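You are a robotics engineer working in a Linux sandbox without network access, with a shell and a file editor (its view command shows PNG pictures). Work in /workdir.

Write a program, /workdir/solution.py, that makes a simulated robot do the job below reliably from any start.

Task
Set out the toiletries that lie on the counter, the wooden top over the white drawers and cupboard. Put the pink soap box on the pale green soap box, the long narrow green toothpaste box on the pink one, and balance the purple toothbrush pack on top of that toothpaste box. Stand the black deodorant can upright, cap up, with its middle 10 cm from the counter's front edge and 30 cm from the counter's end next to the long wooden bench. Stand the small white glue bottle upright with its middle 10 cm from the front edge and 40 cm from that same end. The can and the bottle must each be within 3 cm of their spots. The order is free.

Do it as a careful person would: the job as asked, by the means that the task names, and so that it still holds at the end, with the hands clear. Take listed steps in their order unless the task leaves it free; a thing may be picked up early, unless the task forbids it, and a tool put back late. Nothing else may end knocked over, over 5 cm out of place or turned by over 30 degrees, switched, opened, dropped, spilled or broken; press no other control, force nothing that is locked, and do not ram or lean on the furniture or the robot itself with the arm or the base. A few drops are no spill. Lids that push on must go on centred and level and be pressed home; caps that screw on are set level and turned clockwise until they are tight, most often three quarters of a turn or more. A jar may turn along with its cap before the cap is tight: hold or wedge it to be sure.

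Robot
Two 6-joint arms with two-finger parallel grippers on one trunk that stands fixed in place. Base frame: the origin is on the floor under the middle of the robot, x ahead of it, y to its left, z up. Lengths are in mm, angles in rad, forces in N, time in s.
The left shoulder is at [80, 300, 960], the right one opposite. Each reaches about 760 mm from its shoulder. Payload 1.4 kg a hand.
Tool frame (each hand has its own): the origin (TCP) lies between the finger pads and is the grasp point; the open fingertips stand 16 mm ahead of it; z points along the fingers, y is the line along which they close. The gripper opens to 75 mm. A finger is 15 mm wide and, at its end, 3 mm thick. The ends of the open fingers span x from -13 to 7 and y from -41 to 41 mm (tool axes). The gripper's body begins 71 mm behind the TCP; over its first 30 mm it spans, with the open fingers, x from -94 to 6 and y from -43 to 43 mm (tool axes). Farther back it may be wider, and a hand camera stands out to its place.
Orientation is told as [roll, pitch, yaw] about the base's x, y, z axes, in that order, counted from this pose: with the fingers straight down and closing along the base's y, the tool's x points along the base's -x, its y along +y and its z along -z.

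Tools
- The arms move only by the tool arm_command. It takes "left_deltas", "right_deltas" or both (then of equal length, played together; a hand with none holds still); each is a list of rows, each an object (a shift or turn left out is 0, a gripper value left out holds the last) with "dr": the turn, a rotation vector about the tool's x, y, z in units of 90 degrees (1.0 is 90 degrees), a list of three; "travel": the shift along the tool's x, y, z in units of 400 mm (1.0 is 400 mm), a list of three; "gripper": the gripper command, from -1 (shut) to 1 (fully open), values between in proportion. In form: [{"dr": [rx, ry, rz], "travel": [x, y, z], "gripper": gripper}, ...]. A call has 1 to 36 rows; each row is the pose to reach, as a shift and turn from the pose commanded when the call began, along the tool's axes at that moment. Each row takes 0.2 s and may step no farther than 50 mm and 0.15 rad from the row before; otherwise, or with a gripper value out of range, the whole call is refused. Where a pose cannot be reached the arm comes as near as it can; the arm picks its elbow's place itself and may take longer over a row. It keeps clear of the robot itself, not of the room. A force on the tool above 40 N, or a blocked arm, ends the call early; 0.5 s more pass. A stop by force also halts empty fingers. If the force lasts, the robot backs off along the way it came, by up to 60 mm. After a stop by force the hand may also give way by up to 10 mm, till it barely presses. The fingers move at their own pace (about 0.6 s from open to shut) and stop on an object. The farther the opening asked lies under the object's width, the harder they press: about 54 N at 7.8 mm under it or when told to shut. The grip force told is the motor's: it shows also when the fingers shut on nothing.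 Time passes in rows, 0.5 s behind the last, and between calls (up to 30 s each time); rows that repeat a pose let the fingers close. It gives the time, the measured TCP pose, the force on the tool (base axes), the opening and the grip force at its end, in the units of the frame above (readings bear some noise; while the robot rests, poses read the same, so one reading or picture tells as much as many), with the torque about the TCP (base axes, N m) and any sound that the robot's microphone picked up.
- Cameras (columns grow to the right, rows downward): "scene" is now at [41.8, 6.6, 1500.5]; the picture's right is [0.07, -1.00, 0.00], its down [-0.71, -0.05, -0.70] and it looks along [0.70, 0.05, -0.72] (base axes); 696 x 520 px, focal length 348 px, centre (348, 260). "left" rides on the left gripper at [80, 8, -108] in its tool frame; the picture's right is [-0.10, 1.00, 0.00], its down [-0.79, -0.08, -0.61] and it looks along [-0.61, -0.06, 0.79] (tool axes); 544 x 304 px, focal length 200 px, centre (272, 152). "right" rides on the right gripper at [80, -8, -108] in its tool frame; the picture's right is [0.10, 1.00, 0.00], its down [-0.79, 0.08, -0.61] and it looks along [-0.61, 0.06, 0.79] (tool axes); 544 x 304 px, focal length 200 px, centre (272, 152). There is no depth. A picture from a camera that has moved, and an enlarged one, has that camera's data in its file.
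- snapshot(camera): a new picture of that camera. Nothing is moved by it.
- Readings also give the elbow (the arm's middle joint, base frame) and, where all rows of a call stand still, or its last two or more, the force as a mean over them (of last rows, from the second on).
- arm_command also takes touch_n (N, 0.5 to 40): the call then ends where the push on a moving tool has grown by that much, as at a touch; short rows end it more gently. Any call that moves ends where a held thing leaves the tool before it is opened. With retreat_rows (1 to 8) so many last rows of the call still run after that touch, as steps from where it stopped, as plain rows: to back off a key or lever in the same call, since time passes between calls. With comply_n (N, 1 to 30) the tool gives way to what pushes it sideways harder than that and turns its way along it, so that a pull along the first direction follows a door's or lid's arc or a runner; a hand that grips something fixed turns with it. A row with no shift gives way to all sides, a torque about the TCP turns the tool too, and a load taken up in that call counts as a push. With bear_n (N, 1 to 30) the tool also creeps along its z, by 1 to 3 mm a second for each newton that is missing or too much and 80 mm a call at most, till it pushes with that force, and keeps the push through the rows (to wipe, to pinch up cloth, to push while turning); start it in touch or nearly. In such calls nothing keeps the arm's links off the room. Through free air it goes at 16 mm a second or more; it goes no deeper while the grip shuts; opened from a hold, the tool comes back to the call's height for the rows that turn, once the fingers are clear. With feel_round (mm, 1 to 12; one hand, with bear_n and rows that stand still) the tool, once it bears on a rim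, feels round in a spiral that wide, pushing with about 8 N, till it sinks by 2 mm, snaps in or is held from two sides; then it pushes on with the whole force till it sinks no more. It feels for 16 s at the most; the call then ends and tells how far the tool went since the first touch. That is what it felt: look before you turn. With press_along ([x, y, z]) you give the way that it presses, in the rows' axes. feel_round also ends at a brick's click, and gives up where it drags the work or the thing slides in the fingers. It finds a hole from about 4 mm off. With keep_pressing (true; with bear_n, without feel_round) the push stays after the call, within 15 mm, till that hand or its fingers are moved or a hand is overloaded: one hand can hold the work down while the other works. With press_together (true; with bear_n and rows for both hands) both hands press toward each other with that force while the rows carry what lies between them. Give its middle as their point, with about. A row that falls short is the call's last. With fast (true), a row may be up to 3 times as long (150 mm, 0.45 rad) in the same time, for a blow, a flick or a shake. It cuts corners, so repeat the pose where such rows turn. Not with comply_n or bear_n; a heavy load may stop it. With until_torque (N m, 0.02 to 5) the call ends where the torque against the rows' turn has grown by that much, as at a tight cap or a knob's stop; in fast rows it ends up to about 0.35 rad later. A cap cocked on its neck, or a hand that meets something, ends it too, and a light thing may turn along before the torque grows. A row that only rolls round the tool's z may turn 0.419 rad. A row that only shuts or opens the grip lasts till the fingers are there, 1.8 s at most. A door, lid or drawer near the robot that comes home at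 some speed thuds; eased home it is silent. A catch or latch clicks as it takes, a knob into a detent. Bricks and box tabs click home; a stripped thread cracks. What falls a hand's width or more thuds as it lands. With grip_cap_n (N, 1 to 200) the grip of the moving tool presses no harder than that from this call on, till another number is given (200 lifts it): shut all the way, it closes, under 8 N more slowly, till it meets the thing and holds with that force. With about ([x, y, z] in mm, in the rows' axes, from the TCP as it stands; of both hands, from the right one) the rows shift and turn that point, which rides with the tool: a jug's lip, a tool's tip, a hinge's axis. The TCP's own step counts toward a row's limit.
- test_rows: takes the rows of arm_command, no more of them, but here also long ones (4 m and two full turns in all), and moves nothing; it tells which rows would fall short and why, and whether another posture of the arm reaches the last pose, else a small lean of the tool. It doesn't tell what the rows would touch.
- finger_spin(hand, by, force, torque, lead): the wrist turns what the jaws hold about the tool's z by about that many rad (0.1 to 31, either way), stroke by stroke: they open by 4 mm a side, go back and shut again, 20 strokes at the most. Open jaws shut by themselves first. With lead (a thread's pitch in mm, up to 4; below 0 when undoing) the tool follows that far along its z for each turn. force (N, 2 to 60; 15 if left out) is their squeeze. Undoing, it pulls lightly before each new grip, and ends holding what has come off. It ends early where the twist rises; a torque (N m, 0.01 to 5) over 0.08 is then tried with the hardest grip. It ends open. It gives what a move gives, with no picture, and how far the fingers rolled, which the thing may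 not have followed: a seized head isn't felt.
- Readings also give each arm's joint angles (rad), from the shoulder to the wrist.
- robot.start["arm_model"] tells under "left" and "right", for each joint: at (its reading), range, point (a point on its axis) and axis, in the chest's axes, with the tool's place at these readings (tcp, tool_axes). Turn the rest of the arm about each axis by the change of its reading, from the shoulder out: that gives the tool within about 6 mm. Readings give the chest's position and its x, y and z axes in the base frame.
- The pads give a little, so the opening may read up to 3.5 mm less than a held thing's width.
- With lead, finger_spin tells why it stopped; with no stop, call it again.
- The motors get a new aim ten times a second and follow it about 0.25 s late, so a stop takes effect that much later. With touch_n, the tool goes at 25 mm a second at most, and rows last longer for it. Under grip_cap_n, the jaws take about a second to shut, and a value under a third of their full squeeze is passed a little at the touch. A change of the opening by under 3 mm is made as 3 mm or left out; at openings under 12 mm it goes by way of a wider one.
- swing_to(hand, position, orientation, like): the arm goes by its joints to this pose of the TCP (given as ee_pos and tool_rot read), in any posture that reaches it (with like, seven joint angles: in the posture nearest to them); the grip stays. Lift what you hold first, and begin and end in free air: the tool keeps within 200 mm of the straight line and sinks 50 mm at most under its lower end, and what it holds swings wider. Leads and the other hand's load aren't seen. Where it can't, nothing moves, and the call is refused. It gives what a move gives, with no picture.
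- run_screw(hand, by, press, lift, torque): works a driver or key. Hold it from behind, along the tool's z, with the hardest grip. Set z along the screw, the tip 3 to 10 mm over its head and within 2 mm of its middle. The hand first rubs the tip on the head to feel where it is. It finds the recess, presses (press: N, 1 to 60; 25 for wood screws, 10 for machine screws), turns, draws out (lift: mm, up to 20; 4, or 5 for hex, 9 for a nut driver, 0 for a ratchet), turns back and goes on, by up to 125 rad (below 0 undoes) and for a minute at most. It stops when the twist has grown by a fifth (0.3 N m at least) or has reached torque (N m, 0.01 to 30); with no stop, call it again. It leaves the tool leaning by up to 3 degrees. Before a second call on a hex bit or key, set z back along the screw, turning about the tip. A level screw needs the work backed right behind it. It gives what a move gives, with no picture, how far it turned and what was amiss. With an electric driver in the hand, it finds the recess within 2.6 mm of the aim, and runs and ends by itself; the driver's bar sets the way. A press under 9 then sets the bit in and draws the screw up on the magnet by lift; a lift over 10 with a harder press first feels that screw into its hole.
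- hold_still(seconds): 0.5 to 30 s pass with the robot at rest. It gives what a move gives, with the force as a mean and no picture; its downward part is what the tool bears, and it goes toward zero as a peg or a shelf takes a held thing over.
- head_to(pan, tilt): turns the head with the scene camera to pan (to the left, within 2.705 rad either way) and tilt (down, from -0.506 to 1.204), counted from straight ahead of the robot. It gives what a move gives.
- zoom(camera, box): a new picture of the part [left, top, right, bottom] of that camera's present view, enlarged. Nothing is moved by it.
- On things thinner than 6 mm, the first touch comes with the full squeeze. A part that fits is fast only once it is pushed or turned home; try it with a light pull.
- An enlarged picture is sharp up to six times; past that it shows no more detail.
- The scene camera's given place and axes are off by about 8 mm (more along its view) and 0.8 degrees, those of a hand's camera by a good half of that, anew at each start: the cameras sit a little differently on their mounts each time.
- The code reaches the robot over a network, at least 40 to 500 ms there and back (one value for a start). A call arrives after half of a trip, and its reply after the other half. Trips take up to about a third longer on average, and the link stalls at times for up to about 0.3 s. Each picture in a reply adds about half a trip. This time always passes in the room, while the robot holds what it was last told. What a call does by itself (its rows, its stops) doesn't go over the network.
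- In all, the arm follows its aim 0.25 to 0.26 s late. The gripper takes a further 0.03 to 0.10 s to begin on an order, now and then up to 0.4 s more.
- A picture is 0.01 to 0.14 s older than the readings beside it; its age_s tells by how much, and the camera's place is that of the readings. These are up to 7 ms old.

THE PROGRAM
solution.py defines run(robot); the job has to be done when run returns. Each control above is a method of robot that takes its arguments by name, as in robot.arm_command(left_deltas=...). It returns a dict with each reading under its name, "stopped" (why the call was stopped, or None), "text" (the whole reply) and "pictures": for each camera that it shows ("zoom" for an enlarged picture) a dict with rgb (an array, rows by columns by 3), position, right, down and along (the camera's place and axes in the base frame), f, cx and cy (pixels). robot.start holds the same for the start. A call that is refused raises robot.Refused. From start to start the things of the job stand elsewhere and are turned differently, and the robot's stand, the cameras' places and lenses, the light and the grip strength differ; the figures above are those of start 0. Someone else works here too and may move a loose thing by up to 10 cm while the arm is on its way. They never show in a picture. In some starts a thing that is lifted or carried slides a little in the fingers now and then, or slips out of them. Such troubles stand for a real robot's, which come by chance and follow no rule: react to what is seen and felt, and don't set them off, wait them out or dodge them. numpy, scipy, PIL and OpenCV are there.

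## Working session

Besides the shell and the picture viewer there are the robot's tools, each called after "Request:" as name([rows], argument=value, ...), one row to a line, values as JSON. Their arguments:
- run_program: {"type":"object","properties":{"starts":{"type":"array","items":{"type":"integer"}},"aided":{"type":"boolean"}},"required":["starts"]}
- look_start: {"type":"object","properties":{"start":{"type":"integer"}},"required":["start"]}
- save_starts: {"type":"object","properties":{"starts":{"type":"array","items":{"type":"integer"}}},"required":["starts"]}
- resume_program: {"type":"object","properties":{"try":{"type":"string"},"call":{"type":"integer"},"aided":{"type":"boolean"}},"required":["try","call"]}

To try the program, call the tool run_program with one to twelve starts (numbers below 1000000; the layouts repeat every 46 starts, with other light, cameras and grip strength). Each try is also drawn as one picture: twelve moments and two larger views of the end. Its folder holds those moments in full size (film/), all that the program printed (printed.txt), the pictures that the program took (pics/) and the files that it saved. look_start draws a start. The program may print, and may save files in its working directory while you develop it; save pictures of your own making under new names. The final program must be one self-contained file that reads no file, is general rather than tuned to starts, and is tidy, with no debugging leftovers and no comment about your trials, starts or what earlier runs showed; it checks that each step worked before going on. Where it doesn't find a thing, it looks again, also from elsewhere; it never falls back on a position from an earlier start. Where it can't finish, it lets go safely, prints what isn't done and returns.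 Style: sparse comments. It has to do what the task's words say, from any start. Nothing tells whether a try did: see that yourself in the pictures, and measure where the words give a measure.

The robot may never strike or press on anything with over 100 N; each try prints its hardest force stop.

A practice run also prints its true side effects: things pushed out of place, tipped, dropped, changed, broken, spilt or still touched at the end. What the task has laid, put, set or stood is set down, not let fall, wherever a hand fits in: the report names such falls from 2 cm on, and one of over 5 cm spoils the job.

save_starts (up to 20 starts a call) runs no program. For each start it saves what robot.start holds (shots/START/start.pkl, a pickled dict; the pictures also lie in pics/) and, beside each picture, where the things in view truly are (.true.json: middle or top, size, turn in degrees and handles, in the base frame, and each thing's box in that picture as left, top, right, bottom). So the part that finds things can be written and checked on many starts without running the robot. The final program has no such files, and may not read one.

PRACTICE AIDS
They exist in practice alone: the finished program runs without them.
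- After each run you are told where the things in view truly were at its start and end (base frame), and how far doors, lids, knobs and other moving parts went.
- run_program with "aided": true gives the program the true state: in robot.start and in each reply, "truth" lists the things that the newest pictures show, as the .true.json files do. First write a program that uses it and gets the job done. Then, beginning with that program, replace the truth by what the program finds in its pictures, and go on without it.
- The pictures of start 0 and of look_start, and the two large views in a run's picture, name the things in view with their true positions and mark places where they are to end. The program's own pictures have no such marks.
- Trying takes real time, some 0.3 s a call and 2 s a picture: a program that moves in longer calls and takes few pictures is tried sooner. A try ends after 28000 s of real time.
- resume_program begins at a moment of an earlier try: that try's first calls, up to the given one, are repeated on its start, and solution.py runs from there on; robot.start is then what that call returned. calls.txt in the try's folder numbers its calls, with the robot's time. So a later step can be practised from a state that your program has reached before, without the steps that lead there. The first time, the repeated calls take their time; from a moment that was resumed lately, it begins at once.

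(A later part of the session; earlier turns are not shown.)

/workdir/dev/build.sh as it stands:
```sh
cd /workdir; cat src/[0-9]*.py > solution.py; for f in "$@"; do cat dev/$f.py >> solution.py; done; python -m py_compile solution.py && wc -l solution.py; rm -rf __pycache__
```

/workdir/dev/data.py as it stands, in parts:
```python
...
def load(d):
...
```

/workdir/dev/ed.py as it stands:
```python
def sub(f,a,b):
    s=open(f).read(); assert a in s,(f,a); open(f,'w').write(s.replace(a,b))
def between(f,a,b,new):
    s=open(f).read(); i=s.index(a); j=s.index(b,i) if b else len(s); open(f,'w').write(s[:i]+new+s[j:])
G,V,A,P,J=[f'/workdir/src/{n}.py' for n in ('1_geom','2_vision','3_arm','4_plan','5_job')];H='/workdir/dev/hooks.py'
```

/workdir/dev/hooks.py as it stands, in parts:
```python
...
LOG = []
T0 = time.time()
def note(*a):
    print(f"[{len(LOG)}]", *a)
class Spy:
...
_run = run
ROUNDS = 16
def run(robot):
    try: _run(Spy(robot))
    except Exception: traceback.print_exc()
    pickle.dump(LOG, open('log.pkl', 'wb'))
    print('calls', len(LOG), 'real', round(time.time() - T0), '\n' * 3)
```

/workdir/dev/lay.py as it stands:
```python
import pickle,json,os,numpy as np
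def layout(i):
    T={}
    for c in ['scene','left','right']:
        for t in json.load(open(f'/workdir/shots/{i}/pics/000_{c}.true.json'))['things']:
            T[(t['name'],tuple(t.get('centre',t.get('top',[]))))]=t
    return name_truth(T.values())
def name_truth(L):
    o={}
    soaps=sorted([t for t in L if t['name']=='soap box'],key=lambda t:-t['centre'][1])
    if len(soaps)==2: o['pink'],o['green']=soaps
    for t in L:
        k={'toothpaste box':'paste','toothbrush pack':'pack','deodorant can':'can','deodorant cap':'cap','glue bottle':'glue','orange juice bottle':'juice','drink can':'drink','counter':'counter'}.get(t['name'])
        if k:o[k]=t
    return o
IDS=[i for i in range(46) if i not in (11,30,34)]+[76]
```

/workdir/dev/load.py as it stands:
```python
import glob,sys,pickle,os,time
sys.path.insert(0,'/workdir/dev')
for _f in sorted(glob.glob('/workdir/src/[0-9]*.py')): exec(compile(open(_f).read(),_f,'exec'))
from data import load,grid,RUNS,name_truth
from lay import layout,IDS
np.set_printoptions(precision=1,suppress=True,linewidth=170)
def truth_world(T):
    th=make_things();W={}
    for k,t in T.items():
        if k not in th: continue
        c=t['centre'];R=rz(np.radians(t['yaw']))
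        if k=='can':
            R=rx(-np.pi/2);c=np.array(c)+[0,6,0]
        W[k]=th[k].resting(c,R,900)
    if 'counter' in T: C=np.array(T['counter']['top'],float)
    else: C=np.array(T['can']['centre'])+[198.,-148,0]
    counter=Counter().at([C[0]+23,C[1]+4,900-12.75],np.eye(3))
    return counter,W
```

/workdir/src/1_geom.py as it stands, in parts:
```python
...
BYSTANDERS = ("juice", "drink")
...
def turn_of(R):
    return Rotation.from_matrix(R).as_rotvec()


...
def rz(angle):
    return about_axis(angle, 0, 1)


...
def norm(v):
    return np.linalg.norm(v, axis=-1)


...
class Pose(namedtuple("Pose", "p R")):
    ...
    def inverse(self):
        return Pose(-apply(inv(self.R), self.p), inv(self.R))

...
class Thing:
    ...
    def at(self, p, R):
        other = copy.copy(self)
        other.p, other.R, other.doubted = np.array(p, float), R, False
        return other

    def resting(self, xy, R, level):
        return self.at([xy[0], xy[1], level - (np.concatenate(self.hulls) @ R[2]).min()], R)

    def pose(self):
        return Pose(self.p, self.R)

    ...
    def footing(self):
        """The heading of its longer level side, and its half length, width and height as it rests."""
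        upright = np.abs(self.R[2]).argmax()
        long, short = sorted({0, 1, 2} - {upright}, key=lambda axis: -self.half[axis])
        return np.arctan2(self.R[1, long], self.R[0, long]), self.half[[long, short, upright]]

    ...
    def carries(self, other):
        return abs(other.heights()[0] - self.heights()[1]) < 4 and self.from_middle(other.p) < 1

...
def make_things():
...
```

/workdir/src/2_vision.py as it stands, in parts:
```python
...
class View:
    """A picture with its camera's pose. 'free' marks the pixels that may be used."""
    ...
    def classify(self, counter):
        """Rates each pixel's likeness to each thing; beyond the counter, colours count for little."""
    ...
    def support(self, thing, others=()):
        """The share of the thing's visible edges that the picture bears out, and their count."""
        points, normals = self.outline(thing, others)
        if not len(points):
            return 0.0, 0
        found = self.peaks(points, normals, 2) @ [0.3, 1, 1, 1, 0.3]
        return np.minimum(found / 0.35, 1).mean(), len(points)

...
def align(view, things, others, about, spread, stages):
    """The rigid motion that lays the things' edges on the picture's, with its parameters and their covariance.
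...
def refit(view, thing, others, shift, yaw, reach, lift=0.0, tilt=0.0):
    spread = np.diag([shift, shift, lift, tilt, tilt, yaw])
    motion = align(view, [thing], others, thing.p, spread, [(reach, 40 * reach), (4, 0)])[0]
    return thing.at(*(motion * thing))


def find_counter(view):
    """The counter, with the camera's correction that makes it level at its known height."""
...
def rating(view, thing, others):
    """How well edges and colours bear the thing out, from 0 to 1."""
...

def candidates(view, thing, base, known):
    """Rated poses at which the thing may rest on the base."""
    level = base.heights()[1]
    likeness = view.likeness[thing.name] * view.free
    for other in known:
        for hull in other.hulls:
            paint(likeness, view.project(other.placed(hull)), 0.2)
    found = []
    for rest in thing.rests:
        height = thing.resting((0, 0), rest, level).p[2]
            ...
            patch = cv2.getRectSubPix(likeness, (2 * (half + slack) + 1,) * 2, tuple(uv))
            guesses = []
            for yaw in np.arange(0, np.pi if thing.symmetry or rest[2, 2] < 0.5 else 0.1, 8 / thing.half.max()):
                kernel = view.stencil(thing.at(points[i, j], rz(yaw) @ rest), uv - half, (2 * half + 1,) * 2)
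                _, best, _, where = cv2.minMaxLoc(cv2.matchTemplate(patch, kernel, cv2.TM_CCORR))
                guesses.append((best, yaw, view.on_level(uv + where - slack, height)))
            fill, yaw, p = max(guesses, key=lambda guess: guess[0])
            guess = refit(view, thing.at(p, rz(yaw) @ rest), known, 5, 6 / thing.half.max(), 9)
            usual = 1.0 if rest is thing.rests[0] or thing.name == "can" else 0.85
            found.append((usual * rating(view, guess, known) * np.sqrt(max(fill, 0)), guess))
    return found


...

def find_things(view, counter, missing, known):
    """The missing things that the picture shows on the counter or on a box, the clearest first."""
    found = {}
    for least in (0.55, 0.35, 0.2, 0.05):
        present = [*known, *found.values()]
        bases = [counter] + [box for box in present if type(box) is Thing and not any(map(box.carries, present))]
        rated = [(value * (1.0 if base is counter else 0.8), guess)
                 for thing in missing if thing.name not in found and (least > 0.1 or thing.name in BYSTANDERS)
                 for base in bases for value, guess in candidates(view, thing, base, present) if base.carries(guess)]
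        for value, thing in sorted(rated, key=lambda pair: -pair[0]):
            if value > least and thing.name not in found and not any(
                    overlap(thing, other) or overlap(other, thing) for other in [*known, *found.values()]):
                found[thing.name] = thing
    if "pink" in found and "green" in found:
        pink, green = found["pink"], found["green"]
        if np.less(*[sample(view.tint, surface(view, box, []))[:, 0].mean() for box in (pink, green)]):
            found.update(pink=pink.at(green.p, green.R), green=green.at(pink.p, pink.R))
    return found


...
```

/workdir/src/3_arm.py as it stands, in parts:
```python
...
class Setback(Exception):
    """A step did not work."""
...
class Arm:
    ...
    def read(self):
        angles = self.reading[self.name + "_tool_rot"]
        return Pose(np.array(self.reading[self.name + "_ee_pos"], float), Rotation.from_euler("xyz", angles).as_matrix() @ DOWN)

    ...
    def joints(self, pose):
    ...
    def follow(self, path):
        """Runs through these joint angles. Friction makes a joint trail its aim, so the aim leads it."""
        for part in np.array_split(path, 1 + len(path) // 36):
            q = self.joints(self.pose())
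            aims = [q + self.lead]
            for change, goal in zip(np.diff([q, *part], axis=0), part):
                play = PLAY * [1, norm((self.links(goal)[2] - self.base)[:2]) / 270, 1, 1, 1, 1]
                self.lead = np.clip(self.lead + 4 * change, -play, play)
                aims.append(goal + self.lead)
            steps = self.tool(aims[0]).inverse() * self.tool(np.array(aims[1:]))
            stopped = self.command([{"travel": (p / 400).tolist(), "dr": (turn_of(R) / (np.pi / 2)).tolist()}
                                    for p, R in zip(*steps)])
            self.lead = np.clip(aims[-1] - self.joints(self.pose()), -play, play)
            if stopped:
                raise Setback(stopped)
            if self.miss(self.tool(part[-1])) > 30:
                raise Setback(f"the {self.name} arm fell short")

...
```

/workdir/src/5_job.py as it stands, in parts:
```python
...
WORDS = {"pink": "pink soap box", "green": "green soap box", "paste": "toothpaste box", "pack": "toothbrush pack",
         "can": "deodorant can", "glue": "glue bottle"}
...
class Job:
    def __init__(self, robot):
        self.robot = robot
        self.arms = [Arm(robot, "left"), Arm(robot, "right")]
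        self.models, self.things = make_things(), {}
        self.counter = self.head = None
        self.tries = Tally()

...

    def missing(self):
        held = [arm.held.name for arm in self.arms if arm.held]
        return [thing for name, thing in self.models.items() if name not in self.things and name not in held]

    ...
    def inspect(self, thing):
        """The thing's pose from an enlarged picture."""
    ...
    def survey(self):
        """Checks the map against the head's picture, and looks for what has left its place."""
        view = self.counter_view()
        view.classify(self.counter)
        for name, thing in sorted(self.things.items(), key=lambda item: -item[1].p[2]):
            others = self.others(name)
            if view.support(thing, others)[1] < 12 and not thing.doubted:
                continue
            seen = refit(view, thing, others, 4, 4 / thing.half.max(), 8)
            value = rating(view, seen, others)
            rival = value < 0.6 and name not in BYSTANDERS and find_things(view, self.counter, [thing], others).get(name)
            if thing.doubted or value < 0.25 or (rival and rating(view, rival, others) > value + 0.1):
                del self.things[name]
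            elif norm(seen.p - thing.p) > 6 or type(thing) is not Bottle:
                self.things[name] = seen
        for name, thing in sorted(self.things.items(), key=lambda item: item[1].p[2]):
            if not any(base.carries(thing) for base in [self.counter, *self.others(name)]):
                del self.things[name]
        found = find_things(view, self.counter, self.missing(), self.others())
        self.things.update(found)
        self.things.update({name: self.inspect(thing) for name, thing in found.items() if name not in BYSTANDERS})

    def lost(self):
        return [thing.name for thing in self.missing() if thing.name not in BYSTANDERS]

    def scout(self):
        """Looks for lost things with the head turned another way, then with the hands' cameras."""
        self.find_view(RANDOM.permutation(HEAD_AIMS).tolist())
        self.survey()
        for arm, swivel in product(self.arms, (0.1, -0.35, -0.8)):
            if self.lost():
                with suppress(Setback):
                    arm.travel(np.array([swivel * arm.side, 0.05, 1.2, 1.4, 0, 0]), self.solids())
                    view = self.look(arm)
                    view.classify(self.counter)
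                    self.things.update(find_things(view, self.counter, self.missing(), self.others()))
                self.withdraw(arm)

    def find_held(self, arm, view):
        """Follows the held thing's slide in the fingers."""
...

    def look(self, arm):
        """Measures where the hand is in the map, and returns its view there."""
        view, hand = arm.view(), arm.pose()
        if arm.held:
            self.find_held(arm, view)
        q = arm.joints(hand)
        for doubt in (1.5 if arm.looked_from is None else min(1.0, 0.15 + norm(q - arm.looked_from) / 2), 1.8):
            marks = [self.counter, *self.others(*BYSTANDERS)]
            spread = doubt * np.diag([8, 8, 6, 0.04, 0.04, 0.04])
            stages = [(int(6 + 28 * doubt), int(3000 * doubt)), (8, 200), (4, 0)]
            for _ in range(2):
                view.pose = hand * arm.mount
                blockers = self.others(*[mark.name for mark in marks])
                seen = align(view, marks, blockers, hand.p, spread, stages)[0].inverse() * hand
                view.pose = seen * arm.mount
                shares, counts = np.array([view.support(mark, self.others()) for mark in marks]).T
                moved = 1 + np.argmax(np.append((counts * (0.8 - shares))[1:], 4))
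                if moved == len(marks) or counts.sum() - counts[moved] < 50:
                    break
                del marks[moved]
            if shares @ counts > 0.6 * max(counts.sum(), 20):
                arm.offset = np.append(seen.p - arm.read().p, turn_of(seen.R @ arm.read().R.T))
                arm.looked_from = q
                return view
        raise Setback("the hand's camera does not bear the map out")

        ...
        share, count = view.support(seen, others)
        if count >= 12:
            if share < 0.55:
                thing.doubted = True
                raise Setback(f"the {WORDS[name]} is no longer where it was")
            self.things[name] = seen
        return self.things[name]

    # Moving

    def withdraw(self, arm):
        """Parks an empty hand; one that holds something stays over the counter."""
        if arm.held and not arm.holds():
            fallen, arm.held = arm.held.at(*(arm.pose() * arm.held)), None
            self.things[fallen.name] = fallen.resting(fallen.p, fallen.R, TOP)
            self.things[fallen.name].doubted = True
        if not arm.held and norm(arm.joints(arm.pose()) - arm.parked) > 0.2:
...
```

```bash
cd /workdir && cat > dev/w1.py <<'E'
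exec(open('/workdir/dev/load.py').read())
import json
def pic(path):
    d=json.load(open(path+'.json'));d['rgb']=cv2.imread(path+'.png')[...,::-1].copy();return d
v=View(pic('runs/017_start22/pics/016_zoom'))
c,fix=find_counter(v);v.pose=fix*v.pose;v.classify(c)
M=make_things()
for val,g in candidates(v,M['glue'],c,[]): print(round(val,2),g.p,g.R[2,2].round(1),np.degrees(g.footing()[0]).round(),np.round(v.support(g),2),round(rating(v,g,[]),2))
g=M['glue'].resting([586,175],np.eye(3),900)
for yaw in np.arange(0,180,15):
    f=refit(v,g.at(g.p,rz(np.radians(yaw))),[],5,.1,9);print(yaw,f.p,np.round(v.support(f),2),round(rating(v,f,[]),2))
E
python dev/w1.py
```

```text
0.23 [637.7 458.6 954. ] 1.0 9.0 [ 0.7 25. ] 0.35
0.56 [586.1 175.8 954. ] 1.0 53.0 [ 0.8 25. ] 0.67
0.05 [471.8  16.4 954. ] 1.0 110.0 [ 0.4 28. ] 0.1
0.11 [639.2 463.9 954. ] 1.0 136.0 [ 0.5 26. ] 0.18
0.1 [672.9 501.6 916. ] 0.0 1.0 [ 0.4 21. ] 0.15
0.54 [629.3 188.9 916. ] 0.0 20.0 [ 0.9 19. ] 0.79
0.11 [489.4   2.9 916. ] 0.0 -69.0 [ 0.6 30. ] 0.22
0.18 [646.2 536.2 916. ] 0.0 61.0 [ 0.6 18. ] 0.3
0 [587.2 177.2 954. ] [ 0.8 25. ] 0.51
15 [584.6 175.8 954. ] [ 0.8 26. ] 0.56
30 [585.2 176.9 954. ] [ 0.8 25. ] 0.52
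45 [585.6 176.3 954. ] [ 0.8 25. ] 0.55
60 [585.7 175.4 954. ] [ 0.8 25. ] 0.63
75 [584.2 174.6 954. ] [ 0.8 26. ] 0.6
90 [589.4 175.9 954. ] [ 0.9 26. ] 0.76
105 [584.  174.2 954. ] [ 0.8 27. ] 0.56
120 [587.5 175.3 954. ] [ 0.8 27. ] 0.61
135 [585.6 175.4 954. ] [ 0.9 26. ] 0.68
150 [585.1 175.5 954. ] [ 0.9 25. ] 0.77
165 [586.1 176.5 954. ] [ 0.9 25. ] 0.72
```

```bash
cd /workdir && cat > /tmp/e.py <<'E'
exec(open('/workdir/dev/ed.py').read())
sub(A,'''        for part in np.array_split(path, 1 + len(path) // 36):
            q = self.joints(self.pose())
            aims = [q + self.lead]
''','''        for part in np.array_split(path, 1 + len(path) // 17):
            q = self.joints(self.pose())
            aims, part = [q + self.lead], [(q + part[0]) / 2, *part]
''')
sub(V,'''def candidates(view, thing, base, known):
''','''def agreement(witness, thing, others):
    """How well a second view, if there is one, bears the thing out."""
    if witness is None:
        return 1.0
    share, count = witness.support(refit(witness, thing, others, 4, 3 / thing.half.max(), 12), others)
    return 0.25 + 0.75 * share if count >= 12 else 0.9


def candidates(view, thing, base, known):
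''')
sub(V,'else 0.85\n','else 0.65\n')
sub(V,'def find_things(view, counter, missing, known):','def find_things(view, counter, missing, known, witness=None):')
sub(V,'''        rated = [(value * (1.0 if base is counter else 0.8), guess)
''','''        rated = [(value * (1.0 if base is counter else 0.8) * agreement(witness, guess, present), guess)
''')
sub(V,'''if base.carries(guess)]''','''
                 if value > least and base.carries(guess)]'''.replace('\n','\n',1))
sub(V,'candidates(view, thing, base, present) \n','candidates(view, thing, base, present)\n')
sub(J,'self.counter = self.head = None','self.counter = self.head = self.witness = None')
sub(J,'''        found = find_things(view, self.counter, self.missing(), self.others())
        self.things.update(found)
        self.things.update({name: self.inspect(thing) for name, thing in found.items() if name not in BYSTANDERS})
''','''        witness, self.witness = self.witness, None
        found = find_things(view, self.counter, self.missing(), self.others(), witness)
        self.things.update(found)
        self.things.update({name: self.inspect(thing) for name, thing in found.items() if name not in BYSTANDERS})
        if witness and self.lost():
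            self.search(witness)

    def search(self, view):
        view.classify(self.counter)
        self.things.update(find_things(view, self.counter, [self.models[name] for name in self.lost()], self.others()))
''')
sub(J,'''                    view = self.look(arm)
                    view.classify(self.counter)
                    self.things.update(find_things(view, self.counter, self.missing(), self.others()))
''','''                    self.search(self.look(arm))
''')
between(J,'    def look(self, arm):','    # Moving','''    def locate(self, arm, view, doubt, skipped):
        """Fits the hand's view to the map: a score, the hand's pose, and the things that don't fit, the worst first."""
        hand, marks = arm.pose(), [self.counter, *self.others(*BYSTANDERS, *skipped)]
        view.pose = hand * arm.mount
        spread = doubt * np.diag([8, 8, 6, 0.04, 0.04, 0.04])
        stages = [(int(6 + 28 * doubt), int(3000 * doubt)), (8, 200), (4, 0)]
        hand = align(view, marks, self.others(*[mark.name for mark in marks]), hand.p, spread, stages)[0].inverse() * hand
        view.pose = hand * arm.mount
        fits = {mark.name: view.support(mark, self.others()) for mark in [self.counter, *self.others(*BYSTANDERS)]}
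        misfits = {name: count * (0.8 - share) for name, (share, count) in fits.items()}
        score = sum(max(count * (share - 0.6), -30 if name == "counter" else -3) for name, (share, count) in fits.items())
        return score, hand, sorted((name for name in misfits if misfits[name] > 4), key=misfits.get, reverse=True)

    def look(self, arm):
        """Measures where the hand is in the map, and returns its view there."""
        view, q = arm.view(), arm.joints(arm.pose())
        if arm.held:
            self.find_held(arm, view)
        fits = []
        for doubt in (1.5 if arm.looked_from is None else min(1.0, 0.15 + norm(q - arm.looked_from) / 2), 1.8):
            fits.append(self.locate(arm, view, doubt, []))
            if fits[-1][2]:
                fits.append(self.locate(arm, view, doubt, fits[-1][2][:1]))
            score, hand, amiss = max(fits, key=lambda fit: fit[0])
            if score > 30 or (score > 7 and not amiss):
                break
        view.pose = hand * arm.mount
        if score > 7:
            arm.offset, arm.looked_from = np.append(hand.p - arm.read().p, turn_of(hand.R @ arm.read().R.T)), q
        for name in amiss:
            if name != "counter" and self.tries["doubted", name] < 2 and self.bare(name):
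                self.track(view, name)
        if score <= 7:
            raise Setback("the hand's camera does not bear the map out")
        return view

    def track(self, view, name):
        """The thing as the hand sees it now."""
        thing, others = self.things[name], self.others(name)
        seen = refit(view, thing, others, 3, 2 / thing.half.max(), 10)
        share, count = view.support(seen, others)
        if count >= 12:
            if share < 0.55:
                thing.doubted, self.witness = True, view
                self.tries["doubted", name] += 1
                raise Setback(f"the {WORDS[name]} is not where it was seen")
            self.things[name] = seen
        return self.things[name]

''')
sub(J,'''    def missing(self):''','''    def bare(self, name):
        return not any(map(self.things[name].carries, self.others(name)))

    def missing(self):''')
sub(H,'''def note(*a):
    print(f"[{len(LOG)}]", *a)''','''NOTES = open('notes.txt', 'w'); BRIEF = []
def note(*a):
    _print(f"[{len(LOG)}]", *a, file=NOTES, flush=True)
    w = str(a[0]).split()[0]
    if w in ('FETCH', 'SHOVE'): BRIEF.append(('' if w == 'FETCH' else '>') + a[1])
    elif w not in ('look', 'held', 'glide', 'grip', 'survey'): BRIEF.append(f'[{len(LOG)}:' + ' '.join(map(str, a)).replace('Trying again: ', '')[:110] + ']')
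_print, print = print, note''')
sub(H,'''    print('calls', len(LOG), 'real', round(time.time() - T0), '\\n' * 3)''','''    _print(*BRIEF, 'real', round(time.time() - T0))''')
sub(H,'ROUNDS = 16','ROUNDS = 20')
E
python /tmp/e.py && sh dev/build.sh hooks && grep -n "rated = " -A4 src/2_vision.py
```

```text
1652 solution.py
280:        rated = [(value * (1.0 if base is counter else 0.8) * agreement(witness, guess, present), guess)
281-                 for thing in missing if thing.name not in found and (least > 0.1 or thing.name in BYSTANDERS)
282-                 for base in bases for value, guess in candidates(view, thing, base, present)
283-                 if value > least and base.carries(guess)]
284-        for value, thing in sorted(rated, key=lambda pair: -pair[0]):
```

```bash
cd /workdir && cat > /tmp/e.py <<'E'
exec(open('/workdir/dev/ed.py').read())
sub(J,'''for name, (share, count) in fits.items()}
''','''for name, (share, count) in fits.items() if name != "counter"}
''')
sub(J,'''if name != "counter" and self.tries["doubted", name] < 2''','''if self.tries["doubted", name] < 2''')
E
python /tmp/e.py && sh dev/build.sh hooks
```

```text
1652 solution.py
```

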